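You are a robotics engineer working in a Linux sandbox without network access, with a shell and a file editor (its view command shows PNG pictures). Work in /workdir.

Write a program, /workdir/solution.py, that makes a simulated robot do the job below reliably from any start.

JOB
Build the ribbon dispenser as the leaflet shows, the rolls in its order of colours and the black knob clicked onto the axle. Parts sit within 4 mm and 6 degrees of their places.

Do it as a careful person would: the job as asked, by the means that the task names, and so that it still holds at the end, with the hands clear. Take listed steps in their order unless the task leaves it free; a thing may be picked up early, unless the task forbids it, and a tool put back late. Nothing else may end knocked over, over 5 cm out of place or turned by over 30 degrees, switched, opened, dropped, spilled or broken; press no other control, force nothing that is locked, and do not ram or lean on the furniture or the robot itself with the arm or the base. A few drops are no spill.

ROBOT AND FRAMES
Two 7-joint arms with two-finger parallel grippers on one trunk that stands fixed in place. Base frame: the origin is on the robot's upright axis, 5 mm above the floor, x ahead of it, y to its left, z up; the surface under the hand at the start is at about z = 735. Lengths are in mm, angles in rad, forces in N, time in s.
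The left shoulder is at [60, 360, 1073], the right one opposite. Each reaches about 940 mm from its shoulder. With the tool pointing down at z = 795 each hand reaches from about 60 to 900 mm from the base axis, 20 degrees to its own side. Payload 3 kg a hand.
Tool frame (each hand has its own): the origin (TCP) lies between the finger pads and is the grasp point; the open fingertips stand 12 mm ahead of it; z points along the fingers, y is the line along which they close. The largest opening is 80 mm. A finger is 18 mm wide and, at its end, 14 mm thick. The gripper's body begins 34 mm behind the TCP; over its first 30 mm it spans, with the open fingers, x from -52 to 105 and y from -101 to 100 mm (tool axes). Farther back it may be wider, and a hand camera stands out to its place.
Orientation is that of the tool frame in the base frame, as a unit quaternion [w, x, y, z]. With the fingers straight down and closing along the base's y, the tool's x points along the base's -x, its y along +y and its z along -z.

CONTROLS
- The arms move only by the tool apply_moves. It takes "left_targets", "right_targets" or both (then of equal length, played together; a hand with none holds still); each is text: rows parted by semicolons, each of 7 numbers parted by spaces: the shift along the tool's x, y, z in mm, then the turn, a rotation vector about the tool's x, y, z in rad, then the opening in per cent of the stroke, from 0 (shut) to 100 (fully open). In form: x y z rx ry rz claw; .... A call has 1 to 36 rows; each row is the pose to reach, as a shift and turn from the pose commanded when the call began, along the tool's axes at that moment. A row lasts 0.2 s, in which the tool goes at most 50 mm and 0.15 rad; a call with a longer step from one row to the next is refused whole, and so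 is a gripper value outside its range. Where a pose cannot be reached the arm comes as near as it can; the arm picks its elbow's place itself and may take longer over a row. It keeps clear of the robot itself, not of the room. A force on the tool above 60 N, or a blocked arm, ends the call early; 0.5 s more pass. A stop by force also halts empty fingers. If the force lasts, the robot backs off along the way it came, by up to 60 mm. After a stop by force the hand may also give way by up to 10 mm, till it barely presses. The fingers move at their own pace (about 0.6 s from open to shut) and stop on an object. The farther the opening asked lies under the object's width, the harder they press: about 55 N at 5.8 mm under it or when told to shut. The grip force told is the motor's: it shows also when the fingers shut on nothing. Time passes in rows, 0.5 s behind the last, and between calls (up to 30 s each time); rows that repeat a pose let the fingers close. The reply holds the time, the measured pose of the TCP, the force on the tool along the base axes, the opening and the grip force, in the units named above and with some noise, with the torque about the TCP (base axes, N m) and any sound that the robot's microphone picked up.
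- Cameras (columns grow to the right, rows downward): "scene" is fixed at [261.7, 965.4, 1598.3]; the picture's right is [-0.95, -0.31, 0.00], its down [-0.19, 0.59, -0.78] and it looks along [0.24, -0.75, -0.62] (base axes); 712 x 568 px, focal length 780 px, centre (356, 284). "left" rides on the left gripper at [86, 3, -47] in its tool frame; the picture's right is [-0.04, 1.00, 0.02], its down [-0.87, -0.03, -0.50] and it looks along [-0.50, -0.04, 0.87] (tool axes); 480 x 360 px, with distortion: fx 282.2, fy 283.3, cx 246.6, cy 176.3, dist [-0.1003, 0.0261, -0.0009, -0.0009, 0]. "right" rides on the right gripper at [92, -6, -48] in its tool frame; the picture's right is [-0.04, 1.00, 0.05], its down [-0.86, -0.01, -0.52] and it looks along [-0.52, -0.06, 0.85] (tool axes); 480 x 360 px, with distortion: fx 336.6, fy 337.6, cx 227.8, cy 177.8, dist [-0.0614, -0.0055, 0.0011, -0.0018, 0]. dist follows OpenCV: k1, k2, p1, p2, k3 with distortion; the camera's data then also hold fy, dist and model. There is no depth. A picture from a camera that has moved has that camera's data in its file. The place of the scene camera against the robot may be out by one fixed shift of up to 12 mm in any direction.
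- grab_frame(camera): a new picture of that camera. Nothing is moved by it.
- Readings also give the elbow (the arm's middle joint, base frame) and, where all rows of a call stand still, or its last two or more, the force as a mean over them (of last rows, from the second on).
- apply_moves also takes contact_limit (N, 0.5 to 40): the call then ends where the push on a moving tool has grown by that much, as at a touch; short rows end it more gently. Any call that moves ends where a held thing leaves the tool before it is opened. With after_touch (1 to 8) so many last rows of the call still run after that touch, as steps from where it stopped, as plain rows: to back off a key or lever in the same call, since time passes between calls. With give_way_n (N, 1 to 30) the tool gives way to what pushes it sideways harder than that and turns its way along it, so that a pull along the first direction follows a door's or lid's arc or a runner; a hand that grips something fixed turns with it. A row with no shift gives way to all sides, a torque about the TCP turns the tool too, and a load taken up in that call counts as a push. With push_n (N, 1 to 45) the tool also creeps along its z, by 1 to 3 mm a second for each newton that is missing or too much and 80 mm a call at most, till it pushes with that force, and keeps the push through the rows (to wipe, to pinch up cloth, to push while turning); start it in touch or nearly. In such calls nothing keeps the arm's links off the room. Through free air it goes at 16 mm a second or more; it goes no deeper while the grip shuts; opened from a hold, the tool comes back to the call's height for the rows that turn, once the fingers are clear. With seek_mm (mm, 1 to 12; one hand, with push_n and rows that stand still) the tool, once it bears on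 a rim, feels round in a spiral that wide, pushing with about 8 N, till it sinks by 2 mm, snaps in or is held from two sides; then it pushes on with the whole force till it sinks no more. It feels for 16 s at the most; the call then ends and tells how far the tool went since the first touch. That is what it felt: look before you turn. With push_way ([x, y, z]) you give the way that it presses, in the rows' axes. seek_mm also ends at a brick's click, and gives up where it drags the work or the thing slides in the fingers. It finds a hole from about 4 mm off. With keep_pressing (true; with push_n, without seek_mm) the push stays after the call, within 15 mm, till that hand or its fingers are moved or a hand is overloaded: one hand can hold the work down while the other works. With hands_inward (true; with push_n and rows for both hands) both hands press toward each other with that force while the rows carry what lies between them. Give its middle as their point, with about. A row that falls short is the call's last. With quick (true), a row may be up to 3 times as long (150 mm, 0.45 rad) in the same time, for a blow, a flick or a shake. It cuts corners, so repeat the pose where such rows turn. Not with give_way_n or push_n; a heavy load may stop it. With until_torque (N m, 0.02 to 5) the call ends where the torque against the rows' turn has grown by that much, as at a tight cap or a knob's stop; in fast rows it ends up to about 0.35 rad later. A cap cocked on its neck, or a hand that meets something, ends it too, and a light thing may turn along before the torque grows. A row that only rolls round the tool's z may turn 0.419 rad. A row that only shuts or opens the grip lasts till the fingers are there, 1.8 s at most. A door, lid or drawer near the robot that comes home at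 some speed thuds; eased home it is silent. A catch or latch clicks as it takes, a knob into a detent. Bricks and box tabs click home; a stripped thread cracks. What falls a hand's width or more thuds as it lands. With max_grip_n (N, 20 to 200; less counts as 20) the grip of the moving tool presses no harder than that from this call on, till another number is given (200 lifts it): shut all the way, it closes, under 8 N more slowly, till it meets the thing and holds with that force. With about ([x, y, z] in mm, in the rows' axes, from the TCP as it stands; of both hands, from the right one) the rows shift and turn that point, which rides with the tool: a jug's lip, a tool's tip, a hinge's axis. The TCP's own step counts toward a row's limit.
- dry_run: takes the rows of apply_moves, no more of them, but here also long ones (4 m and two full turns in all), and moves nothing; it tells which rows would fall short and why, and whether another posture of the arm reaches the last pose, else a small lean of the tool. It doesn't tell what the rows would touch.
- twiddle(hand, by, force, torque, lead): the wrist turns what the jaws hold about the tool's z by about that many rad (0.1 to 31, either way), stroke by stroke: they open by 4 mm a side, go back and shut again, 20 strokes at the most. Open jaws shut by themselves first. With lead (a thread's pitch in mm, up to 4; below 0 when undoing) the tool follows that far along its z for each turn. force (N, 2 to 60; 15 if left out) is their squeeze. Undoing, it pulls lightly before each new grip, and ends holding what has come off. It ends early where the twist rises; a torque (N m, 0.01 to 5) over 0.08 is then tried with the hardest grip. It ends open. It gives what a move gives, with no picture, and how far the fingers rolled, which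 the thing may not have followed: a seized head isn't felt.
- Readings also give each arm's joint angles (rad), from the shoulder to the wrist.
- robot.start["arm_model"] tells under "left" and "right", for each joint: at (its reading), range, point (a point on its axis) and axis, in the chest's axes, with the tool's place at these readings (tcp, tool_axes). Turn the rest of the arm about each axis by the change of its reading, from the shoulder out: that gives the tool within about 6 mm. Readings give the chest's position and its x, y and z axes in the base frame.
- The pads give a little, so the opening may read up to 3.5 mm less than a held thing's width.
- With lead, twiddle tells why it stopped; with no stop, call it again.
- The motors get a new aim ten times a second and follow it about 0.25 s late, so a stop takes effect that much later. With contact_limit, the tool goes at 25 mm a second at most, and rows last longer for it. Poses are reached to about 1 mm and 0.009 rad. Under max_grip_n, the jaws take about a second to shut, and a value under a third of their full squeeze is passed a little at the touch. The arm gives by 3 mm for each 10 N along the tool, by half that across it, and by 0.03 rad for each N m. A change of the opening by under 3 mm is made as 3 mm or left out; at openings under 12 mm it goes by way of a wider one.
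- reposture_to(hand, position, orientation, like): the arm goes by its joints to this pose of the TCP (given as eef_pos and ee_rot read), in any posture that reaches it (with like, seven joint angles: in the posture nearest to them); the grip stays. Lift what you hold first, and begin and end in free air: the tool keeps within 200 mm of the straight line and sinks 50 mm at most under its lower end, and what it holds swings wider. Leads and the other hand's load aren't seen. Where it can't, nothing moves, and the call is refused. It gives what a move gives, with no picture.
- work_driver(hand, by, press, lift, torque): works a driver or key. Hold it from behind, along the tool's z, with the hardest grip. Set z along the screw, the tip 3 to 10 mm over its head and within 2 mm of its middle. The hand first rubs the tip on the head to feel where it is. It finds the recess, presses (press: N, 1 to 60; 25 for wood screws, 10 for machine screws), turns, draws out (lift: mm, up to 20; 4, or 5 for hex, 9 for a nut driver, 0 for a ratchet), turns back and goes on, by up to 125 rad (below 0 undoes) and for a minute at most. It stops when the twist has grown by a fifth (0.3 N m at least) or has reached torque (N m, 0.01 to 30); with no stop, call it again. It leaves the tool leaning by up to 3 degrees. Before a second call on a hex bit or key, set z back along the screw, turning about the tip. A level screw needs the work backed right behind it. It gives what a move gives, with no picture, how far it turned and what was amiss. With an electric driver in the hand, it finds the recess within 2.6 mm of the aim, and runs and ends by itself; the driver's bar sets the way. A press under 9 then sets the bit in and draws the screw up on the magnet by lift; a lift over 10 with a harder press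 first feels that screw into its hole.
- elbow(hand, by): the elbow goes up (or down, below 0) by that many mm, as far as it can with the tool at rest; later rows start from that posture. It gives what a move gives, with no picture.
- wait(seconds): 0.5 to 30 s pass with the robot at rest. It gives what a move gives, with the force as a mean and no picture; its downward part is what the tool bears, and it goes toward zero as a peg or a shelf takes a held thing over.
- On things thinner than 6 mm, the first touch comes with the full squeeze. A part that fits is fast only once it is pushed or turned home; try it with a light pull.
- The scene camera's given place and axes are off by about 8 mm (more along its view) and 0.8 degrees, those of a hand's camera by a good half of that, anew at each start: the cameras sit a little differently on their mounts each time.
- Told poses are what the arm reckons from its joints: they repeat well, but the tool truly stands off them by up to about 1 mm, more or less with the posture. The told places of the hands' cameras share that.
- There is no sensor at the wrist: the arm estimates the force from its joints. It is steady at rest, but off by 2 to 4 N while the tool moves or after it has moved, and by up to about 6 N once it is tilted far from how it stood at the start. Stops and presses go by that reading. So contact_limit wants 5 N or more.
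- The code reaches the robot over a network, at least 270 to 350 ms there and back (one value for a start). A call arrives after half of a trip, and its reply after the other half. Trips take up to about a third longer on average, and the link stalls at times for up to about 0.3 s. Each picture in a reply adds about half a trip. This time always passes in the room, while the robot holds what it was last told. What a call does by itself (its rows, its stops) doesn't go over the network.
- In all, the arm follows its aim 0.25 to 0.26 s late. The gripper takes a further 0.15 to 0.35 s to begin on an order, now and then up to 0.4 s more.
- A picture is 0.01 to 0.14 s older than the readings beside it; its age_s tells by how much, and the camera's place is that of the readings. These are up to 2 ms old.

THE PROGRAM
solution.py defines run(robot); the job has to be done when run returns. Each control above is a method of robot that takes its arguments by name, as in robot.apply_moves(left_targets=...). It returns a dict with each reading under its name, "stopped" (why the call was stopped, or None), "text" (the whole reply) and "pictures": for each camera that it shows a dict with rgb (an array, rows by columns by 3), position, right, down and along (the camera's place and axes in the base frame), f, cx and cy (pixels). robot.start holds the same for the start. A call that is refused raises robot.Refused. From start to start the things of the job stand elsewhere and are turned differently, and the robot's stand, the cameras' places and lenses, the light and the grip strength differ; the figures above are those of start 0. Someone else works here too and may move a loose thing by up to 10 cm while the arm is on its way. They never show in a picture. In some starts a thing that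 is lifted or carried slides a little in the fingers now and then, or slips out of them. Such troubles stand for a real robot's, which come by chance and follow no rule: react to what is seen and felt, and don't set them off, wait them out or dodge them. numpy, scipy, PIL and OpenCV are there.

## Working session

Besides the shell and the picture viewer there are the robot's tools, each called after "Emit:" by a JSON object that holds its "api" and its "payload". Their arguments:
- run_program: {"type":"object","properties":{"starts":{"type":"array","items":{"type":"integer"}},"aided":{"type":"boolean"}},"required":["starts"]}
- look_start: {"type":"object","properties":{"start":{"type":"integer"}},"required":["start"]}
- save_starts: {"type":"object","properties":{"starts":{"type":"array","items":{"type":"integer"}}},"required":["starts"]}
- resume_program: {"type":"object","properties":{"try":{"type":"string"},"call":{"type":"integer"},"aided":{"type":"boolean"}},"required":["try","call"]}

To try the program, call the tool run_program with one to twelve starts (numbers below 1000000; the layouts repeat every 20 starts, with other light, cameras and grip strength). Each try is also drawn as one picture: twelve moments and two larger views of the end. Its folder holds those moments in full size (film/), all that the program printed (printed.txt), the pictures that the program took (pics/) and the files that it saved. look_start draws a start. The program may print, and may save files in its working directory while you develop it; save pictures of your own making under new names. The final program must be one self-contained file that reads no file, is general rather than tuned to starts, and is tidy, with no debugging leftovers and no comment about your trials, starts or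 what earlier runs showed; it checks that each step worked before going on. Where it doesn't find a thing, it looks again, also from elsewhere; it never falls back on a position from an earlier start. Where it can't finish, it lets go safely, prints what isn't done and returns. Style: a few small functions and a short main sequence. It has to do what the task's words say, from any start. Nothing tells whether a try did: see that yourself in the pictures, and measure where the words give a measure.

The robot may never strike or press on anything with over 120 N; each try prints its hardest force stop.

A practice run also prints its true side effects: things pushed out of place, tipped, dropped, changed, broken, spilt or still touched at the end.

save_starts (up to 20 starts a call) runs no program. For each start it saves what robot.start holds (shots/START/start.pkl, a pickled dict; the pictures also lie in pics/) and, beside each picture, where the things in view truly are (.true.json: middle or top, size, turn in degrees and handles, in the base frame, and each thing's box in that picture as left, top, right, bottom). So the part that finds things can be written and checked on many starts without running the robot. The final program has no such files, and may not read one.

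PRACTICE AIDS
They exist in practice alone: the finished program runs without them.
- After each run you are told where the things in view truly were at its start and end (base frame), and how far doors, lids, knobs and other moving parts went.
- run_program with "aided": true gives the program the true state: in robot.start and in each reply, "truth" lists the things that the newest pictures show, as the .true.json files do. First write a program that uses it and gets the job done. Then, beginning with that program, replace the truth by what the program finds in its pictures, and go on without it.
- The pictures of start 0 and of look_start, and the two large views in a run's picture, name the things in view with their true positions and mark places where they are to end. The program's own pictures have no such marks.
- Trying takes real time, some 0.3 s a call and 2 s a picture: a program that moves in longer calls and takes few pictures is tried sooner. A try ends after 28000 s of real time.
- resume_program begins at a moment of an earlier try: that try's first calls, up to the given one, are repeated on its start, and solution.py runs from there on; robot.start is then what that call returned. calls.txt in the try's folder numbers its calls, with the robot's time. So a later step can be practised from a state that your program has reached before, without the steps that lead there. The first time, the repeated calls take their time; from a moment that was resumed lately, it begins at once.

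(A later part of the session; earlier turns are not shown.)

```bash
cd /workdir; wc -l src/*.py dev/*.py; cat src/10_geom.py src/20_shape.py src/25_kit.py
```

```text
    71 src/10_geom.py
   158 src/20_shape.py
   103 src/25_kit.py
   159 src/30_view.py
   165 src/35_fit.py
   129 src/40_parts.py
   119 src/50_arm.py
   153 src/55_bench.py
   113 src/60_survey.py
    85 src/65_track.py
   108 src/70_plan.py
   122 src/80_hand.py
   155 src/90_steps.py
    30 dev/common.py
    92 dev/debug.py
     7 dev/ed.py
    37 dev/ex1.py
    42 dev/ex2.py
    23 dev/ex3.py
    31 dev/ex4.py
    18 dev/ex5.py
    30 dev/lib0.py
     7 dev/m1.py
    23 dev/m2.py
    86 dev/meas.py
    12 dev/mm.py
    10 dev/mont.py
     9 dev/moved.py
    15 dev/res.py
    31 dev/rv.py
   101 dev/shape_old.py
    12 dev/t1.py
    48 dev/t2.py
    15 dev/t3.py
    13 dev/t4.py
    16 dev/t5.py
    15 dev/t6.py
    40 dev/t7.py
     8 dev/t8.py
    18 dev/t9.py
    14 dev/tab.py
     8 dev/undef.py
    25 dev/v0.py
  2476 total
import collections
import contextlib
import copy
import functools
import itertools

import cv2
import numpy as np
from scipy.linalg import block_diag
from scipy.optimize import linear_sum_assignment
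from scipy.spatial import ConvexHull
from scipy.spatial.transform import Rotation

# ---------------------------------------------------------------- poses (4 x 4, mm)

X, Y, Z = np.eye(3)
SAME = np.eye(4)


def unit(v):
    return v / (np.linalg.norm(v, axis=-1, keepdims=True) + 1e-12)


def frame(axes=np.eye(3), origin=(0, 0, 0)):
    pose = np.eye(4)
    pose[:3, :3], pose[:3, 3] = axes, origin
    return pose


def shift(x=0.0, y=0.0, z=0.0):
    return frame(origin=(x, y, z))


def turn(axis, degrees):
    return frame(Rotation.from_rotvec(axis * np.radians(degrees)).as_matrix())


def inv(pose):
    return np.linalg.inv(pose)


def carry(pose, points):
    return np.asarray(points) @ pose[:3, :3].T + pose[:3, 3]


def twist(six):
    """The pose for a shift and a rotation vector."""
    return frame(Rotation.from_rotvec(six[3:]).as_matrix(), six[:3])


def between(a, b):
    """The shift and rotation vector that lead from a to b, in a's axes."""
    step = inv(a) @ b
    return np.r_[step[:3, 3], Rotation.from_matrix(step[:3, :3]).as_rotvec()]


def gap(a, b):
    """How far two poses are apart, in mm and in degrees."""
    step = between(a, b)
    return np.linalg.norm(step[:3]), np.degrees(np.linalg.norm(step[3:]))


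def heading(v):
    return np.degrees(np.arctan2(v[..., 1], v[..., 0]))


def aimed(yaw, lean=0.0):
    """The tool pointing down with its camera looking toward yaw, then leant so that the camera rises."""
    return turn(Z, yaw) @ turn(Y, lean + 180)


# ---------------------------------------------------------------- shapes

EDGE_STEP = 2.0
WOOD, PLAIN, BLACK, STEEL, RIBBON = range(5)
END, SIDE = (1, 0), (0, 1)


class Solid:
    """A convex piece: its corners, its face planes, and rows for points along its edges.

    An edge row holds a point, the edge's direction, the normals of the two faces that meet
    there, a radius and a material. With a radius it stands for the side line of a cylinder.
    """

    def __init__(self, corners, edges=None, material=WOOD):
        self.corners = np.array(corners, float)
        hull = ConvexHull(self.corners)
        self.planes = np.unique(hull.equations.round(4), axis=0)
        edges = np.reshape(list(self.creases(hull)) if edges is None else edges, (-1, 13))
        self.edges = np.c_[edges, np.full(len(edges), material)]

    def creases(self, hull):
        normals = hull.equations[:, :3]
        for i, neighbours in enumerate(hull.neighbors):
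            for j in neighbours:
                if i < j and normals[i] @ normals[j] < 0.85:
                    a, b = self.corners[np.intersect1d(hull.simplices[i], hull.simplices[j])]
                    for point in spaced(a, b):
                        yield np.r_[point, unit(b - a), normals[i], normals[j], 0]


def spaced(a, b, most=200):
    return np.linspace(a, b, min(round(np.linalg.norm(b - a) / EDGE_STEP), most) + 1)[1:-1]


def box(xs, ys, zs):
    return Solid(list(itertools.product(xs, ys, zs)))


def rim(centre, radius, facing, faces=(END, SIDE)):
    """Edge rows of a circle; the normals of its two faces are given along the axis and outward."""
    across = np.roll(facing, 1)
    rows = []
    for angle in np.linspace(0, 2 * np.pi, int(np.clip(3 * radius, 16, 48)), endpoint=False):
        out = np.cos(angle) * across + np.sin(angle) * np.cross(facing, across)
        normals = unit(np.array(faces) @ [facing, out])
        rows.append(np.r_[centre + radius * out, np.cross(facing, out), normals.ravel(), 0])
    return rows


def cylinder(axis, start, end, radius, tapers=((0, 0), (0, 0)), material=WOOD):
    """A cylinder on one of the axes; each taper is a length and the radius that it takes off."""
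    corners, edges, full = [], [], []
    for at, way, (length, less) in zip((start, end), (-1, 1), tapers):
        full.append(axis * (at - way * length))
        slope = (less, length) if less and material != WOOD else SIDE
        shoulder = rim(full[-1], radius, axis * way, (slope, SIDE))
        edges += rim(axis * at, radius - less, axis * way, (END, slope)) + shoulder * (slope != SIDE)
        corners += shoulder
    sides = [np.r_[point, axis, axis, -axis, side * radius] for side in (-1, 1) for point in spaced(*full, 18)]
    return Solid([row[:3] for row in corners + edges], edges + sides, material)


def bore(centre, axis, half_length, radius):
    return [row for way in (-1, 1) for row in rim(centre + way * half_length * axis, radius, way * axis, (END, END))]


def spots(xs, ys, zs, normal, material):
    """Rows for points on a surface: where, which way it faces, and what it should look like."""
    return [np.r_[point, normal, material] for point in itertools.product(xs, ys, zs)]


class Shape:
    """Solids joined into one rigid part, with the holes and coloured spots by which it is known."""

    def __init__(self, solids, holes=(), patches=()):
        self.planes = [solid.planes for solid in solids]
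        self.corners = np.vstack([solid.corners for solid in solids])
        self.breaks = np.cumsum([len(solid.corners) for solid in solids])
        self.spots = np.reshape(patches, (-1, 7))
        edges = np.vstack([solid.edges for solid in solids])
        point, one, other = edges[:, :3], 0.2 * edges[:, 6:9], 0.2 * edges[:, 9:12]
        joined = np.any([self.depth(point + a - 0.5 * b) > 0 for a, b in ((one, other), (other, one))], axis=0)
        self.edges = np.vstack([edges[~joined | (edges[:, 12] != 0)], *[np.r_[row, WOOD] for row in holes]])
        self.clarity = 1 - 0.35 * np.mean(self.edges[:, 13] == STEEL)

    def scaled(self, factor):
        new = copy.copy(self)
        new.planes = [planes * [1, 1, 1, factor] for planes in self.planes]
        new.corners, new.edges, new.spots = self.corners * factor, self.edges.copy(), self.spots.copy()
        new.edges[:, [0, 1, 2, 12]] *= factor
        new.spots[:, :3] *= factor
        return new

    def samples(self, count):
        return np.float32(self.edges[np.linspace(0, len(self.edges) - 1, count).astype(int)])

    def depth(self, points):
        """How deep points lie inside the shape; below 0 outside."""
        return np.max([-(points @ planes[:, :3].T + planes[:, 3]).max(-1) for planes in self.planes], axis=0)

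    def hides(self, eye, points):
        """Which points the shape hides from an eye."""
        hidden = np.zeros(len(points), bool)
        for planes in self.planes:
            slope = (points - eye) @ planes[:, :3].T + 1e-9
            crossing = -(planes[:, :3] @ eye + planes[:, 3] + 0.2) / slope
            enter = np.where(slope < 0, crossing, 0).max(1, initial=0)
            hidden |= enter < np.where(slope > 0, crossing, 1).min(1, initial=1)
        return hidden


def outline(edges, eye):
    """Where edge rows lie as seen from an eye (or a stack of eyes), and which show; creases do in wood only."""
    point, along, radius = edges[:, :3], edges[:, 3:6], edges[:, 12:13]
    one, other = (eye @ normal.T - (point * normal).sum(1) for normal in (edges[:, 6:9], edges[:, 9:12]))
    if radius.any():
        out = eye[..., None, :] - point - along * one[..., None]
        ratio = radius / np.sqrt(np.einsum("...i,...i", out, out)[..., None] + 1e-6)
        point = point + ratio * (out * ratio + np.cross(along, out) * np.sqrt(np.maximum(1 - ratio ** 2, 0)))
    return point, (np.maximum(one, other) >= 0) & ((edges[:, 13] == WOOD) | (one * other <= 0))


class Body:
    """A shape at a pose; with a holder (an arm or another body) it moves along with that."""

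    def __init__(self, shape, pose=SAME, holder=None):
        self.shape, self.holder = shape, holder
        self.pose, self.support, self.score = pose, 0, 0

    @property
    def pose(self):
        return self.holder.pose @ self.offset if self.holder else self.offset

    @pose.setter
    def pose(self, pose):
        self.offset = inv(self.holder.pose) @ pose if self.holder else pose

    @property
    def held(self):
        return isinstance(self.holder, Arm)

    @property
    def corners(self):
        return carry(self.pose, self.shape.corners)

    def pass_to(self, holder):
        pose, self.holder = self.pose, holder
        self.pose = pose

    def depth(self, points):
        return self.shape.depth(carry(inv(self.pose), points))

    def hides(self, eye, points):
        back = inv(self.pose)
        return self.shape.hides(carry(back, eye), carry(back, points))


# ---------------------------------------------------------------- the kit, in mm at its nominal size
# In the dispenser's frame x runs along the axle toward its head, the lettered front is at -y.

HUES = {"red": 357, "orange": 24, "yellow": 49, "green": 135, "blue": 218, "purple": 272}
PITCH, SLOT_X, AXLE_Z, FLOOR_Z, BOARD_Z, CHEEK_HEIGHT = 26.07, 85.8, 36.2, 9.0, 5.4, 72.0
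SHEET = shift(y=-96, z=4.7) @ turn(X, 61.2)
BOTH = (-1, 1)


def cradle(y, z):
    """The two sloped rails and the pointed dividers that hold a row of rolls."""
    half = 3 * PITCH
    slope = ((8.6, 0), (21.4, 13.4), (29.9, 13.4), (29.9, 0))
    blade = ((-1.95, 0), (1.95, 0), (-1.95, 17), (1.95, 17), (0, 20.8))
    rails = [Solid([(e * (half + 1.9), y + side * a, z + b) for e in BOTH for a, b in slope]) for side in BOTH]
    return rails + [Solid([(x + a, y + e * 17.1, z + b) for e in BOTH for a, b in blade])
                    for x in np.linspace(-half, half, 7)]


def base_shape():
    solids = [box((-110, 110), (-56, 40), (0, FLOOR_Z))] + cradle(0, FLOOR_Z)
    for e in BOTH:
        solids.append(box((e * 91.3, e * 99.4), (-35.8, 35.8), (FLOOR_Z, 21.1)))
        solids += [box((e * 80.5, e * 91.3), (side * 28.6, side * 35.8), (FLOOR_Z, 21.1)) for side in BOTH]
    return Shape(solids, (), spots((-100, -35, 35, 100), (-48, 30), [9], Z, WOOD)
                 + spots((-70, 0, 70), (-68, 54), [9], Z, PLAIN) + spots((-124, 124), (-30, 15), [9], Z, PLAIN))


def board_shape(fittings):
    lips = [box((-120, 120), (e * 136, e * 140.2), (BOARD_Z, 9.1)) for e in BOTH]
    return Shape([box((-120, 120), (-140.2, 140.2), (0, BOARD_Z))] + lips + fittings, (),
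                 spots((-105, 105), (-120, 0, 120), [BOARD_Z], Z, WOOD) + spots((-140, 140), (-100, 100), [0], Z, PLAIN))


def roll_board_shape():
    return board_shape(cradle(60.2, BOARD_Z) + cradle(-55, BOARD_Z))


def parts_board_shape():
    fittings = []
    for e in BOTH:
        for x in (-49.8, 30.2):
            fittings += [box((x + e * 5.5, x + e * 14), (49, 121.5), (BOARD_Z, 17.5)),
                         box((x - 5.5, x + 5.5), (85.2 + e * 28.6, 85.2 + e * 36.2), (BOARD_Z, 17.5))]
        for ys, top in (((-115.5, -75.5), 13.7), ((-36, -4), 14.5), ((-31, -24.7), 19.6), ((-15.3, -9), 19.6)):
            fittings.append(box((e * 56, e * 64), ys, (BOARD_Z, top)))
    return board_shape(fittings)


def leaflet_shape():
    sheet = Solid(carry(SHEET, box((-210, 210), (0, 297), (-2, 0)).corners))
    prints = [(-148, 192, WOOD), (125, 53, WOOD), (180, 53, WOOD), (152, 72, WOOD), (45, 55, WOOD), (-164, 64, BLACK),
              (50, 25, PLAIN), (150, 25, PLAIN), (-150, 235, PLAIN), (50, 128, PLAIN), (150, 285, PLAIN)]
    return Shape([sheet], (), [np.r_[carry(SHEET, (u, v, 0)), SHEET[:3, 2], look] for u, v, look in prints])


def cheek_shape():
    solids = [box((-4.9, 4.9), (-27.9, 27.9), (-36, 36)), cylinder(Z, 36, 47, 3, ((0, 0), (2.5, 1.3)))]
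    faces = [row for e in BOTH for row in spots([e * 5], (-20, 20), (-15, 28), e * X, WOOD)]
    return Shape(solids, bore((AXLE_Z - FLOOR_Z - 36) * Z, X, 4.9, 4.75), faces + spots([0], (-20, 20), [36], Z, WOOD))


def roll_shape(colour):
    ring = [carry(turn(X, angle), Z) for angle in range(0, 360, 45)]
    ribbon = [np.r_[24 * out + 4 * e * X, out, RIBBON + colour] for out in ring for e in BOTH]
    faces = [np.r_[16 * out + 10 * e * X, e * X, RIBBON + colour] for out in ring[::2] for e in BOTH]
    flanges = [cylinder(X, x - 0.8, x + 0.8, 25, material=PLAIN) for x in (-9.1, 9.1)]
    return Shape([cylinder(X, -9, 9, 23.8)] + flanges, bore(0 * X, X, 10, 8.9), ribbon + faces)


def axle_shape():
    solids = [cylinder(X, -105, 90, 4, ((4, 2.2), (0, 0)), STEEL), cylinder(X, 90, 105, 11, ((0, 0), (1.5, 1.5)))]
    return Shape(solids, (), spots(np.linspace(-98, 82, 9), [0], [0], 0 * Z, STEEL)
                 + spots((95, 100), (-5, 5), [0], 0 * Z, WOOD))


def knob_shape():
    solids = [cylinder(X, -8.5, 8.5, 10.8, ((2.7, 2.7), (0, 0)), BLACK)]
    return Shape(solids, rim(8.5 * X, 4.6, X, (END, END)), spots((-3, 3), (-4, 4), (-4, 4), 0 * Z, BLACK))


def rail_shape():
    holes = [row for e in BOTH for row in bore(e * SLOT_X * X, Z, 5.9, 3.8)]
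    return Shape([box((-100, 100), (-10.9, 10.9), (-5.9, 5.9))], holes,
                 spots((-95, -60, -20, 20, 60, 95), (-5, 5), [0], 0 * Z, WOOD))


@functools.lru_cache(maxsize=None)
def hand_shape(opening, margin=0):
    """The gripper in its tool frame: fingers, body, the box on its back, camera and wrist."""
    inner, wide, tip = opening / 2 - margin, 9.5 + margin, 10 + margin
    solids = []
    for e in BOTH:
        solids.append(box((-wide, wide), (e * inner, e * (inner + 14 + 2 * margin)), (-9, tip)))
        profile = ((7, -9), (14 + 2 * margin, -9), (7, -36), (26 + 2 * margin, -28), (26 + 2 * margin, -36))
        solids.append(Solid([(side * (wide + 1), e * (inner + a), b) for side in BOTH for a, b in profile]))
    solids += [box((-20, 20), (-103, 103), (-110, -35)), box((-53, -20), (-17, 17), (-88, -45)),
               box((-48, 48), (-48, 48), (-230, -105))]
    if not margin:
        solids += [box((72, 110), (-22, 22), (-85, -46)), box((20, 72), (-8, 8), (-100, -70))]
    return Shape(solids)
```

```bash
cd /workdir; cat src/30_view.py src/35_fit.py
```

```text
# ---------------------------------------------------------------- pictures

DIRECTIONS = 12


def ramp(value, low, high):
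    return np.clip((value - low) / (high - low), 0, 1)


def blur(image, sigma):
    return cv2.GaussianBlur(image, (0, 0), sigma)


def direction_of(run):
    return np.rint(np.arctan2(run[..., 1], run[..., 0]) * (DIRECTIONS / np.pi)).astype(int) % DIRECTIONS


def hue_match(hue, name):
    return np.abs((hue - HUES[name] + 180) % 360 - 180)


def neutral_colour(rgb, guess):
    """The colour in which this picture shows grey things; the guess if it shows too few."""
    pixels = cv2.resize(rgb, (80, 60), interpolation=cv2.INTER_AREA).reshape(-1, 3) + 1.0
    for limit in (0.35, 0.15, 0.1) if guess is None else (0.15, 0.1):
        tint = np.ptp(np.log(pixels / (1 if guess is None else guess)), axis=1)
        grey = pixels[(tint < limit) & (pixels.sum(1) > 0.6 * np.percentile(pixels.sum(1), 95))]
        guess = np.median(grey, axis=0) if len(grey) > 300 else guess
    return np.full(3, 170.0) if guess is None else guess


def told_pose(picture):
    axes = np.transpose([picture["right"], picture["down"], picture["along"]])
    return frame(Rotation.from_matrix(axes).as_matrix(), picture["position"])


class View:
    """One picture of a hand camera, with its lens and its pose."""

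    def __init__(self, picture, camera, hands):
        self.told, self.camera, self.hands, self.sway = told_pose(picture), camera, hands, np.zeros(6)
        self.focal = (picture["f"], picture.get("fy", picture["f"]))
        self.centre = (picture["cx"], picture["cy"])
        self.distortion = [float(k) for k in picture.get("dist", [0] * 5)]
        camera.grey = neutral_colour(picture["rgb"], camera.grey)
        self.image = blur((picture["rgb"] / camera.grey).astype(np.float32), 0.7)
        self.size = np.array(self.image.shape[1::-1])
        self.explained = np.zeros((DIRECTIONS, *self.image.shape[:2]), bool)

    @property
    def pose(self):
        return self.told @ twist(self.camera.error) @ twist(self.sway)

    def lens(self, local):
        """Pixels of points given in the camera's frame."""
        depth = np.maximum(local[..., 2], 1)
        x, y = local[..., 0] / depth, local[..., 1] / depth
        k1, k2, p1, p2, k3 = self.distortion
        r = np.minimum(x * x + y * y, 1.8)
        gain = 1 + r * (k1 + r * (k2 + r * k3)) + np.clip(2 * (p1 * y + p2 * x), -0.1, 0.1)
        return np.stack([(x * gain + p2 * r) * self.focal[0] + self.centre[0],
                         (y * gain + p1 * r) * self.focal[1] + self.centre[1]], axis=-1)

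    def project(self, points):
        return self.lens(carry(inv(self.pose), points))

    def index(self, pixels):
        whole = np.clip(pixels + 0.5, 0, self.size - 1).astype(np.int32)
        return whole[..., 1], whole[..., 0]

    def shows(self, points):
        return self.open[self.index(self.project(points))]

    def visible(self, body, others):
        """The edge points of a body that nothing hides, and their edge rows."""
        eye = self.pose[:3, 3]
        local, seen = outline(body.shape.edges, carry(inv(body.pose), eye))
        points = carry(body.pose, local)
        seen = seen & self.shows(points)
        for other in {body, *others, *self.hands[1:]}:
            seen[seen] = ~other.hides(eye, points[seen] + 2.5 * unit(eye - points[seen]) * (other is not body))
        return points[seen], body.shape.edges[seen]

    def explain(self, bodies):
        """Note which edges belong to known bodies, so that a search passes them over."""
        marks = np.zeros(self.explained.shape, np.uint8)
        for body in bodies:
            points, edges = self.visible(body, bodies)
            pixels = self.project(points)
            run = self.project(points + edges[:, 3:6] @ body.pose[:3, :3].T) - pixels
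            marks[((direction_of(run) + np.c_[-1:2]) % DIRECTIONS, *self.index(pixels))] = 1
        self.explained = np.array([cv2.dilate(layer, np.ones((3, 3))) > 0 for layer in marks])

    def open(self):
        """The pixels that are neither at the border nor behind a gripper."""
        grid = np.mgrid[1.5:self.size[0]:4, 1.5:self.size[1]:4].T
        matrix = np.array([[self.focal[0], 0, self.centre[0]], [0, self.focal[1], self.centre[1]], [0, 0, 1]])
        flat = cv2.undistortPoints(grid.reshape(-1, 1, 2), matrix, np.array(self.distortion))[:, 0]
        far = carry(self.pose, 200 * np.c_[flat, np.ones(len(flat))])
        clear = ~self.hands[0].hides(self.pose[:3, 3], far).reshape(grid.shape[:2])
        return np.pad(clear[1:-1, 1:-1], 1).repeat(4, 0).repeat(4, 1)

    def contrast(self):
        """Brightness and two colour differences, against the brightness nearby."""
        mix = np.float32([[0.33, 0.34, 0.33], [1.2, 0, -1.2], [-0.6, 1.2, -0.6]])
        return self.image @ mix.T / np.sqrt(blur(self.image.mean(2), 8) + 0.05)[..., None]

    def edge_maps(self):
        """How much each pixel looks like an edge of each direction, with wide and with narrow leeway."""
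        dy, dx = np.gradient(blur(self.contrast, 0.7), axis=(0, 1))
        tensor = ((dx + 1j * dy) ** 2).sum(2)
        strength, angle = np.sqrt(np.abs(tensor)), np.angle(tensor) / 2
        strength = ramp(strength, 0.006, 0.04) * (strength / (cv2.dilate(strength, np.ones((3, 3))) + 1e-6)) ** 2
        maps = [np.float32(strength * np.sin(angle - k * np.pi / DIRECTIONS) ** 12) for k in range(DIRECTIONS)]
        return [np.float16([blur(cv2.dilate(m, np.ones((size, size))), size / 4) for m in maps]) for size in (7, 3)]

    def materials(self):
        """How much each pixel looks like wood, plain grey, black, steel and each ribbon."""
        hue, saturation, value = cv2.split(cv2.cvtColor(self.image + 0.02, cv2.COLOR_RGB2HSV))
        plain = ramp(saturation, 0.3, 0.15)
        maps = [ramp(saturation, 0.17, 0.33) * ramp(np.abs(hue - 31), 28, 17), plain * ramp(value, 0.25, 0.45),
                ramp(value, 0.6, 0.35) * ramp(saturation, 0.45, 0.28), ramp(saturation, 0.4, 0.15)]
        for name in HUES:
            leeway = 9 if name in ("red", "orange", "yellow") else 20
            maps.append(ramp(hue_match(hue, name), 2 * leeway, leeway) * ramp(saturation * leeway ** 0.5, 1.5, 2.2))
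        return np.float16(maps)

    def find_edges(self, pixels, along, outward, materials, reach):
        """For each pixel the offset to the likeliest edge across it, and how clear that edge is."""
        offsets = np.arange(-reach - 1, reach + 1.1, 0.5)
        grid = pixels[:, None] + offsets[:, None] * outward[:, None]
        profile = sum(cv2.remap(self.contrast, np.float32(grid + k * along[:, None]), None, cv2.INTER_CUBIC)
                      for k in (-1.5, 0, 1.5)) / 3
        change = profile[:, 2:] - profile[:, :-2]
        slope = np.linalg.norm(change, axis=2)
        change[materials == STEEL] = np.maximum(change[materials == STEEL], 0)
        for material, mix in ((STEEL, (0.6, 1, 0)), (BLACK, (1, 1, 0)), (PLAIN, (-1, 0.25, 0))):
            slope[materials == material] = np.maximum(change[materials == material] @ mix, 0)
        inner, offsets = slope[:, 1:-1], offsets[2:-2]
        peaks = (inner >= slope[:, :-2]) & (inner > slope[:, 2:])
        best = np.argmax(peaks * np.sqrt(inner) * np.exp(-(offsets / reach) ** 2), axis=1)
        rows = np.arange(len(best))
        before, at, after = slope[rows, best], slope[rows, best + 1], slope[rows, best + 2]
        fine = 0.25 * (before - after) / np.minimum(before - 2 * at + after, -1e-9)
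        glow = 0.45 * (materials == PLAIN)
        return offsets[best] + np.clip(fine, -0.5, 0.5) - glow, ramp(at, 0.008, 0.035) * peaks[rows, best]


class Camera:
    """What is known of one hand's camera: its told pose on the hand, the error of that, its colour cast."""

    def __init__(self, mount):
        self.mount, self.error, self.grey = mount, np.zeros(6), None


# ---------------------------------------------------------------- fitting shapes to pictures

# A leeway's columns are the shifts and turns, in a body's own axes, by which it may be off.
LOOSE = np.diag([10, 10, 10, 0.2, 0.2, 0.2])
LEVEL = np.diag([10, 10, 10, 1e-4, 1e-4, 0.2])
MOUNT_ERROR = np.diag([4, 4, 7, 0.01, 0.01, 0.01])
SWAY = np.diag([0.3, 0.3, 0.3, 0.001, 0.001, 0.001])


def likeness(shape, poses, views, level, count):
    """How well a shape matches the views at each of many poses, from 0 to 1."""
    edges, patches, materials = shape.samples(count), np.float32(shape.spots[:, :6]), shape.spots[:, 6].astype(int)
    kinds = np.float32(materials[:, None] == np.unique(materials))
    sums, colours = np.zeros((2, len(poses))), np.zeros((2, len(poses), kinds.shape[1]))
    for view in views:
        shown = np.flatnonzero(view.shows(poses[:, :3, 3]))
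        for some in np.array_split(shown, len(shown) * count // 60000 + 1):
            local = np.float32(inv(view.pose) @ poses[some])
            axes, origin = np.ascontiguousarray(local[:, :3, :3].transpose(0, 2, 1)), local[:, None, :3, 3]
            eye = -(axes * origin).sum(2)
            points, facing = outline(edges, eye)
            points, along = points @ axes + origin, edges[:, 3:6] @ axes
            direction = direction_of(along[..., :2] * points[..., 2:] - points[..., :2] * along[..., 2:])
            at = view.index(view.lens(points))
            seen = facing & view.open[at]
            fresh = np.float32(seen & ~view.explained[(direction, *at)])
            sums[:, some] += (view.edge_maps[level][(direction, *at)] * fresh).sum(1), (seen + fresh).sum(1) / 2
            at = view.index(view.lens(patches[:, :3] @ axes + origin))
            slant = eye @ patches[:, 3:].T - 0.3 * np.outer(np.linalg.norm(eye, axis=1), patches[:, 3:].any(1))
            seen = (slant >= 0) & view.open[at]
            colours[:, some] += (view.materials[(materials, *at)] * seen) @ kinds, seen @ kinds
    coloured = colours[0].sum(1) / (colours[1].sum(1) + 0.1 * len(patches))
    none_lacking = ramp((colours[0] + 1) / (colours[1] + 1), 0.1, 0.5).min(1)
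    return sums[0] / (sums[1] + 0.2 * count) * coloured * none_lacking


def search(shape, seeds, views, leeway, ground):
    """The few poses, near any of the seeds and on the ground if one is given, at which a shape matches best."""
    random = np.random.default_rng(0)
    extent = np.ptp(shape.corners, axis=0)
    poses, scores = seeds, likeness(shape, seeds, views, 0, 40)
    for step, (keep, size) in enumerate(((400, 1), (150, 0.7), (60, 0.5), (30, 0.3), (15, 0.2), (8, 0.1))):
        parents = distinct(poses, scores, keep, extent.max())
        poses = np.repeat(parents, 5000 // (1 + step) // len(parents), axis=0)
        noise = random.normal(0, [0.6, 0.6, 0.6, 0.4, 0.4, 0.4], (len(poses), 6)) @ leeway.T
        noise *= size * random.uniform(0.2, 1.5, (len(poses), 1))
        noise[::5, 0] *= max(1, extent[0] / 35)
        if ground:
            noise[::2, 3:] = poses[::2, 2, :3] * noise[::2, 5:]
            poses[::7, :2, :3] *= -1
        poses[:, :3, 3] += np.einsum("nij,nj->ni", poses[:, :3, :3], noise[:, :3])
        poses[:, :3, :3] = poses[:, :3, :3] @ Rotation.from_rotvec(noise[:, 3:]).as_matrix()
        poses = np.concatenate([parents, poses])
        poses[:, 2, 3] -= ground.misfit(poses, shape, 2 + 10 * size) if ground else 0
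        scores = likeness(shape, poses, views, int(step > 1), 90 + 40 * step)
    return distinct(poses, scores, 4, extent.max())


def distinct(poses, scores, count, extent):
    """The best poses, leaving out those next to a better one and not taking too many from one place."""
    best = np.argsort(-scores)[:count * 20 + 2000]
    poses, scores, kept = poses[best], scores[best] + 1e-9, []
    while len(kept) < count and scores.any():
        kept.append(poses[np.argmax(scores)])
        turned, apart = np.linalg.norm(poses[:, :3, ::3] - kept[-1][:3, ::3], axis=1).T
        scores = scores * ((apart > 6) | (turned * extent > 12)) * np.exp(-1.2 / count * (apart < 25 + extent / 2))
    return np.array(kept)


def sight(body, view, others, reach):
    """A body's visible edge points in a view: where, their pull per mm, their miss in pixels, their weight."""
    points, edges = view.visible(body, others)
    off_the_ground = (points[:, 2] > body.corners[:, 2].min() + 1.2) | (edges[:, 13] != WOOD) | body.held
    points, edges = points[off_the_ground], edges[off_the_ground]
    if not len(points):
        return points, points, np.zeros(0), np.zeros(0)
    pixels = view.project(points)
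    per_mm = np.stack([view.project(points + 0.01 * axis) - pixels for axis in (X, Y, Z)], axis=2) / 0.01
    along = np.einsum("nij,nj->ni", per_mm, edges[:, 3:6] @ body.pose[:3, :3].T)
    outward = unit(along)[:, ::-1] * [1, -1]
    inside = view.project(carry(body.pose, edges[:, :3] - 0.5 * (edges[:, 6:9] + edges[:, 9:12])))
    outward *= np.where(((pixels - inside) * outward).sum(1, keepdims=True) < 0, -1, 1)
    miss, weight = view.find_edges(pixels, unit(along), outward, edges[:, 13], reach)
    return points, np.einsum("ni,nij->nj", outward, per_mm), miss, weight


def leverage(pose, points, pull):
    """How the points' pixels follow a small shift and turn of a frame, in its own axes."""
    return np.c_[pull @ pose[:3, :3], np.cross(points - pose[:3, 3], pull) @ pose[:3, :3]]


def fit(leeways, views, others=(), reaches=(6, 4, 3, 2, 2), calibrate=False):
    """Move bodies, each within its leeway, until their edges lie on those in the views.

    Each view may sway a little. To calibrate, the cameras' errors and the bodies' size are found as
    well; the factor by which the size changed is returned.
    """
    cameras = list({view.camera: None for view in views}) if calibrate else []
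    slots = {item: slice(6 * i, 6 * i + 6) for i, item in enumerate([*leeways, *views, *cameras])}
    state = np.concatenate([np.zeros(6 * len(leeways)), *[v.sway for v in views], *[c.error for c in cameras], [0]])
    starts = {body: (body.pose, body.shape) for body in leeways}
    spread = block_diag(*leeways.values(), *[SWAY] * len(views), *[MOUNT_ERROR] * len(cameras), 0.05)
    prior = inv(spread @ spread.T)
    for reach in reaches:
        rows, misses, weights = [], [], []
        for view, body in itertools.product(views, leeways):
            points, pull, miss, weight = sight(body, view, {*others, *leeways} - {body}, reach)
            row = np.zeros((len(points), len(state)))
            row[:, slots[body]] = leverage(body.pose, points, pull)
            row[:, slots[view]] = -leverage(view.pose, points, pull)
            if calibrate:
                row[:, slots[view.camera]] = row[:, slots[view]]
                row[:, -1] = (pull * (points - body.pose[:3, 3])).sum(1)
            rows.append(row), misses.append(miss), weights.append(weight)
        state = state + robust_step(np.vstack(rows), np.concatenate(misses), np.concatenate(weights), prior, state, reach)
        for body, (pose, shape) in starts.items():
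            body.pose, body.shape = pose @ twist(state[slots[body]]), shape.scaled(1 + state[-1])
        for view in views:
            view.sway = state[slots[view]]
        for camera in cameras:
            camera.error = state[slots[camera]]
    for body in leeways:
        body.support = support(body, views, {*others, *leeways} - {body})
    for view in views:
        view.sway = np.zeros(6)
    return 1 + state[-1]


def robust_step(rows, miss, weight, prior, state, reach):
    """A least-squares step that gives little heed to edges which lie far off the rest."""
    step = np.zeros(len(state))
    for scale in np.linspace(0.8, 0.3, 6) * reach:
        heed = weight / (1 + ((miss - rows @ step) / scale) ** 2) ** 2
        step = np.linalg.solve(rows.T @ (rows * heed[:, None]) + prior, rows.T @ (heed * miss) - prior @ state)
    return step


def support(body, views, others):
    """The share of a body's visible edges that the views bear out."""
    _, pull, miss, weight = (np.concatenate(column) for column in zip(*[sight(body, v, others, 2.5) for v in views]))
    near = np.abs(miss) < np.maximum(1, 0.5 * np.linalg.norm(pull, axis=1))
    return np.sum(near * np.minimum(2 * weight, 1)) / (len(miss) + 5) / body.shape.clarity


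def locate(body, seeds, views, leeway, others=(), ground=None):
    """Put a body at the pose, near any of the seeds, that the views bear out best."""
    trials = []
    for body.pose in search(body.shape, seeds, views, leeway, ground):
        fit({body: leeway}, views, others, (4, 3, 2, 2))
        score = likeness(body.shape, body.pose[None], views, 1, 300)[0]
        possible = not (ground and ground.misfit(body.pose[None], body.shape, 3.5)[0])
        trials.append((body.pose, body.support, score * possible))
    body.pose, body.support, body.score = max(trials, key=lambda trial: trial[1] * trial[2])


def calibrate(body, views):
    """Find the cameras' errors from many views of one body; returns the body's change of size."""
    for view in views:
        alone = Body(body.shape)
        locate(alone, body.pose[None], [view], LEVEL)
        if gap(alone.pose, body.pose)[1] < 10:
            view.sway = between(view.pose, body.pose @ inv(alone.pose) @ view.pose)
    return fit({body: LEVEL}, views, reaches=(4, 4, 3, 3, 2, 2), calibrate=True)
```

```bash
cd /workdir; cat src/40_parts.py src/50_arm.py
```

```text
# ---------------------------------------------------------------- parts and how they can be held

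PLAY = 13.0
SPINS = [turn(X, angle) for angle in range(0, 360, 15)]
HALF_TURN = turn(Z, 180)


@functools.lru_cache(maxsize=None)
def hand_points(width):
    """Points on the gripper as it closes on a thing of this width; the corners come first."""
    wide, shut = hand_shape(width + PLAY), hand_shape(width)
    lattice = np.mgrid[-52:111:4.5, -101:102:4.5, -58:10:4.5].reshape(3, -1).T
    skin = lattice[np.abs(wide.depth(lattice) - 2.25) < 2.25]
    return np.float32(np.vstack([wide.corners, wide.edges[::3, :3], shut.edges[shut.edges[:, 2] > 9, :3], skin]))


def grasps(width, points, yaws, leans):
    """Tool poses in a part's frame, with the width to close on and a cost that prefers the first points."""
    return [(shift(*point) @ aimed(yaw, lean), width, 0.7 * rank)
            for (rank, point), yaw, lean in itertools.product(enumerate(points), yaws, leans)]


class Fixture(Body):
    """One of the large things that stand level on the table."""

    rests, leeway = (SAME,), LEVEL

    def __init__(self, name, shape, guess):
        super().__init__(shape, shift(*guess))
        self.name = name


class Part(Body):
    """A part of the kit.

    rests: the ways it can lie, the usual one first. twins: the turns that leave it looking the same.
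    tipping: how far it may be tilted when it is let go. seat: its pose in the dispenser.
    way_in and lead: along which direction of the dispenser it is put in, and from how far off.
    entry: the poses, against the seat, through which it gets there. watched: along which directions
    the other hand looks at it before that. landmark: the point of it that shows best.
    """

    rests, leeway, twins, tipping, way_in, lead = (SAME,), LOOSE, (SAME,), 0, -Z, 0
    watched, landmark = (), np.zeros(3)

    def __init__(self, name, shape, scale, holds, seat=(0, 0, 0)):
        super().__init__(shape.scaled(scale))
        self.name, self.seat, self.lead = name, shift(*np.multiply(seat, scale)), self.lead * scale
        self.entry = [shift(*(-short * self.way_in)) for short in (self.lead, -1)]
        self.points, self.round = np.float32(self.shape.edges[:, :3]), len(self.twins) >= len(SPINS)
        holds = [(frame(pose[:3, :3], scale * pose[:3, 3]), round(scale * width), cost) for pose, width, cost in holds]
        self.grasps = [g for g in holds if self.shape.depth(carry(g[0], hand_points(g[1] + 4))).max() < -1]

    def settle(self):
        """Take out a tilt that is too small to tell, and the meaningless spin of a round part."""
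        axes = self.pose[:3, :3]
        upright = axes[:, np.argmax(np.abs(axes[2]))]
        tilt = np.cross(upright, Z) * np.sign(upright[2])
        if np.ptp(np.cross(tilt, self.corners)[:, 2]) < 4:
            axes = Rotation.from_rotvec(tilt).as_matrix() @ axes
        if self.round and abs(axes[2, 0]) < 0.99:
            level = unit(np.cross(Z, axes[:, 0]))
            axes = np.c_[axes[:, 0], level, np.cross(axes[:, 0], level)]
        self.pose = frame(axes, self.pose[:3, 3])


class Base(Part):
    leeway = LEVEL

    def __init__(self, scale):
        holds = grasps(59.8, [(0, 0, z) for z in (23, 25, 27)], (0, 180), range(-30, 31, 15))
        super().__init__("base", base_shape(), scale, holds)


class Cheek(Part):
    """It is laid against the end divider, dipped in with one corner, pushed to the slot's end and set upright."""

    rests, twins, lead, watched = (SAME, turn(Y, 90), turn(X, 90)), (SAME, HALF_TURN), 23, [(X, -X)]

    def __init__(self, scale, end):
        holds = (grasps(9.8, [(0, 0, 22), (0, -14, 24), (0, 14, 24)], (-90, 90), range(-45, 46, 15))
                 + grasps(55.8, [(0, 0, 22), (-10, 0, 20), (10, 0, 20)], (0, 180), range(-60, 61, 15)))
        seat = (end * SLOT_X, 0, FLOOR_Z + CHEEK_HEIGHT / 2)
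        super().__init__("left cheek" if end < 0 else "right cheek", cheek_shape(), scale, holds, seat)
        corner = shift(0, 27.9 * scale, -36 * scale)
        steps = ((0.7, -2.5, 23, 6), (0.7, -2.5, 17, 6), (-1.9, -2.5, 15, 6), (-1.9, -2.5, 8.5, 6),
                 (-1.9, 1.7, 8.5, 6), (-1.9, 1.7, 7.5, 0), (-1.3, 1.1, -1, 0))
        self.entry = [shift(end * x, y, z * scale) @ corner @ turn(X, -tilt) @ inv(corner) for x, y, z, tilt in steps]


class Roll(Part):
    rests, twins, tipping, lead = (SAME, turn(Y, 90)), SPINS + [HALF_TURN @ spin for spin in SPINS], 8, 30

    def __init__(self, scale, colour, pocket):
        leans = (-64, -45, -35, -25, -17, 0, 17, 25, 35, 45, 64)
        holds = grasps(50, [(0, 0, 2), (0, 0, 5), (-6, 0, 2), (6, 0, 2)], [0], leans)
        seat = ((pocket - 2.5) * PITCH, 0, AXLE_Z)
        super().__init__(list(HUES)[colour] + " roll", roll_shape(colour), scale, holds, seat)


class Axle(Part):
    twins, way_in, lead, watched, landmark = SPINS, -X, 206, [(Y, -Y), (-Z,)], 95 * X

    def __init__(self, scale):
        holds = (grasps(22, [(98, 0, z) for z in (0, 2, 4, 6)], (0, 180), (-25, -12, 0, 15, 25, 40))
                 + grasps(8, [(x, 0, z) for z in (3, 6, 8) for x in (10, 40, 70, -20)], (0, 180), (-20, 0, 20)))
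        super().__init__("axle", axle_shape(), scale, holds, (0.7, 0, AXLE_Z))


class Knob(Part):
    rests, twins, tipping, way_in, lead = (turn(Y, 90), SAME, turn(Y, -90)), SPINS, 17, X, 22
    watched = [(-X - Y, -X + Y)]

    def __init__(self, scale):
        points = [(-4, 0, 0), (-4, 0, 2.5), (-4, 0, 5), (-7.5, 0, 0), (-7.5, 0, 3), (7.5, 0, 3)]
        holds = grasps(22, points, (0, 180), (-75, -60, -42, -25, 0, 25, 35, 45, 65, 90))
        super().__init__("knob", knob_shape(), scale, holds, (-100.2, 0, AXLE_Z))


class Rail(Part):
    rests, twins, lead = (SAME, turn(X, 90)), (SAME, HALF_TURN, turn(X, 180), turn(Y, 180)), 20
    watched = [(Y, -Y)]

    def __init__(self, scale):
        points = [(x, 0, z) for z in (3, 6, 9) for x in (0, -25, 25, -55, 55, -88, 88)]
        holds = grasps(21.8, points, [0], (0, -20, 20))
        super().__init__("rail", rail_shape(), scale, holds, (0, 0, FLOOR_Z + CHEEK_HEIGHT + 5.9))


# ---------------------------------------------------------------- arms

STROKE = 80.0
ROW_MM, ROW_DEGREES, MOST_ROWS = 42.0, 7.5, 23
HAND_EXTREMES = np.array([(x, y, z, 1) for x, y in ((110, 0), (-60, 0), (0, 103), (0, -103)) for z in (-35, -230)])


class Trouble(Exception):
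    """A step did not work."""


class Arm:
    def __init__(self, robot, side):
        self.robot, self.side = robot, side
        self.sign = 1 if side == "left" else -1
        chest = frame(np.transpose(robot.start["chest axes"]), robot.start["chest position"])
        self.shoulder = carry(chest, [60, 360 * self.sign, 0])
        self.home = shift(450, 380 * self.sign, 1100) @ aimed(0, 5)
        self.read(robot.start)
        self.aim, self.aim_known, self.opening = self.pose, False, STROKE
        self.missed, self.posture, self.outermost = [], None, 520
        self.camera = Camera(inv(self.pose) @ told_pose(robot.start["pictures"][side]))

    def read(self, reply):
        w, x, y, z = reply[self.side + "_ee_rot"]
        self.pose = frame(Rotation.from_quat([x, y, z, w]).as_matrix(), reply[self.side + "_eef_pos"])
        self.width = reply[self.side + "_grip_width"]
        self.joints, self.reply = reply[self.side + "_joint angles"], reply

    def hand(self, margin=0):
        return Body(hand_shape(round(self.width), margin), self.pose)

    def wrist(self, poses):
        """The wrist's distance and bearing from the shoulder, and its roll off the middle of its range."""
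        across, closing, along, place = np.moveaxis(poses[..., :3, :], -1, 0)
        flange = place - 207 * along - self.shoulder
        forearm = unit(flange * [1, 1, 0]) - 0.45 * Z
        offset = unit(np.cross(along, np.cross(forearm, along)))
        roll = np.degrees(np.arctan2(-(offset * closing).sum(-1), -(offset * across).sum(-1))) + 45 * self.sign
        return np.linalg.norm(flange - 88 * offset, axis=-1), heading(flange), (roll + 180) % 360 - 180

    def strain(self, poses):
        """How awkward poses are for this arm; infinite where they are out of its reach."""
        distance, _, roll = self.wrist(poses)
        strain = 3 * ramp(distance, 660, 715) + 3 * ramp(distance, 310, 235) + 3 * ramp(np.abs(roll), 100, 160)
        beyond = (distance > 715) | (distance < 235) | (np.abs(roll) > 160)
        beyond |= (self.sign * poses[..., 1, :] @ HAND_EXTREMES.T).max(-1) > self.outermost
        for missed in self.missed:
            beyond |= np.all(np.linalg.norm(poses - missed, axis=-2) < [0.15, 0.15, 0.15, 40], axis=-1)
        return np.where(beyond, np.inf, strain)

    def coordinates(self, pose):
        """Place, swing and spin of a pose; straight lines in these keep the wrist within its range."""
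        axis = np.cross(-Z, pose[:3, 2])
        swing = unit(axis) * np.arctan2(np.linalg.norm(axis), -pose[2, 2])
        spin = heading(Rotation.from_rotvec(-swing).apply(-pose[:3, 0]))
        _, bearing, roll = self.wrist(pose)
        spin += 360 * round((bearing + roll - 45 * self.sign - spin) / 360)
        return np.r_[pose[:3, 3], swing, spin]

    def way(self, targets, stride):
        """Poses, a row apart, that lead through the targets."""
        poses, stops = [], [self.coordinates(pose) for pose in (self.aim, *targets)]
        for a, b in zip(stops, stops[1:]):
            degrees = np.degrees(np.linalg.norm((b - a)[3:6])) + abs((b - a)[6])
            count = int(max(np.linalg.norm((b - a)[:3]) / ROW_MM, degrees / ROW_DEGREES) / stride) + 1
            poses += [twist(c[:6]) @ aimed(c[6]) for c in np.linspace(a, b, count + 1)[1:]]
        return poses

    def rows(self, poses):
        rows = np.array([[*between(self.aim, pose), 100 * self.opening / STROKE] for pose in poses])
        for before, spin in zip(rows[:, 3:6], rows[1:, 3:6]):
            if np.linalg.norm(spin - before) > np.pi:
                spin -= 2 * np.pi * unit(spin)
        return {self.side + "_targets": "; ".join(" ".join("%.5f" % v for v in row) for row in rows)}

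    def reaches(self, *targets):
        try:
            return "every row is in reach" in self.robot.dry_run(**self.rows(self.way(targets, 7)))["text"]
        except self.robot.Refused:
            return False

    def send(self, poses, **options):
        """Play rows; true if all of them ran."""
        self.read(self.robot.apply_moves(**self.rows(poses), **options))
        whole = not self.reply["stopped"] and "out of reach" not in self.reply["text"]
        if whole and "push_n" not in options:
            self.aim = poses[-1]
        elif "on the row's line" in self.reply["text"]:
            line = [a @ twist(t * between(a, b)) for a, b in zip([self.aim, *poses], poses) for t in np.linspace(0, 1, 99)]
            self.aim, self.aim_known = min(line, key=lambda pose: sum(gap(pose, self.pose))), False
        else:
            self.aim, self.aim_known = self.pose, False
        return whole

    def move(self, *targets, stride=1.0, **options):
        poses = self.way(targets, stride)
        return all(self.send(poses[i:i + MOST_ROWS], **options) for i in range(0, len(poses), MOST_ROWS))

    def go(self, *targets, **options):
        if not self.move(*targets, **options):
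            raise Trouble(f"the {self.side} arm did not get there: {self.reply['stopped'] or 'out of reach'}")

    def grip(self, opening):
        self.opening = float(np.clip(opening, 0, STROKE))
        self.send([self.aim] * 2)

    def relax(self):
        """Go home by the joints, if the elbow has wandered or a stop has left the commanded pose in doubt."""
        self.posture = self.posture or list(self.joints)
        if not self.aim_known or np.abs(np.subtract(self.joints, self.posture)).max() > 0.35:
            orientation = np.roll(Rotation.from_matrix(self.home[:3, :3]).as_quat(), 1).tolist()
            with contextlib.suppress(self.robot.Refused):
                self.read(self.robot.reposture_to(hand=self.side, position=self.home[:3, 3].tolist(),
                                                  orientation=orientation, like=self.posture))
                self.aim_known = not self.reply["stopped"]
                self.aim = self.home if self.aim_known else self.pose
```

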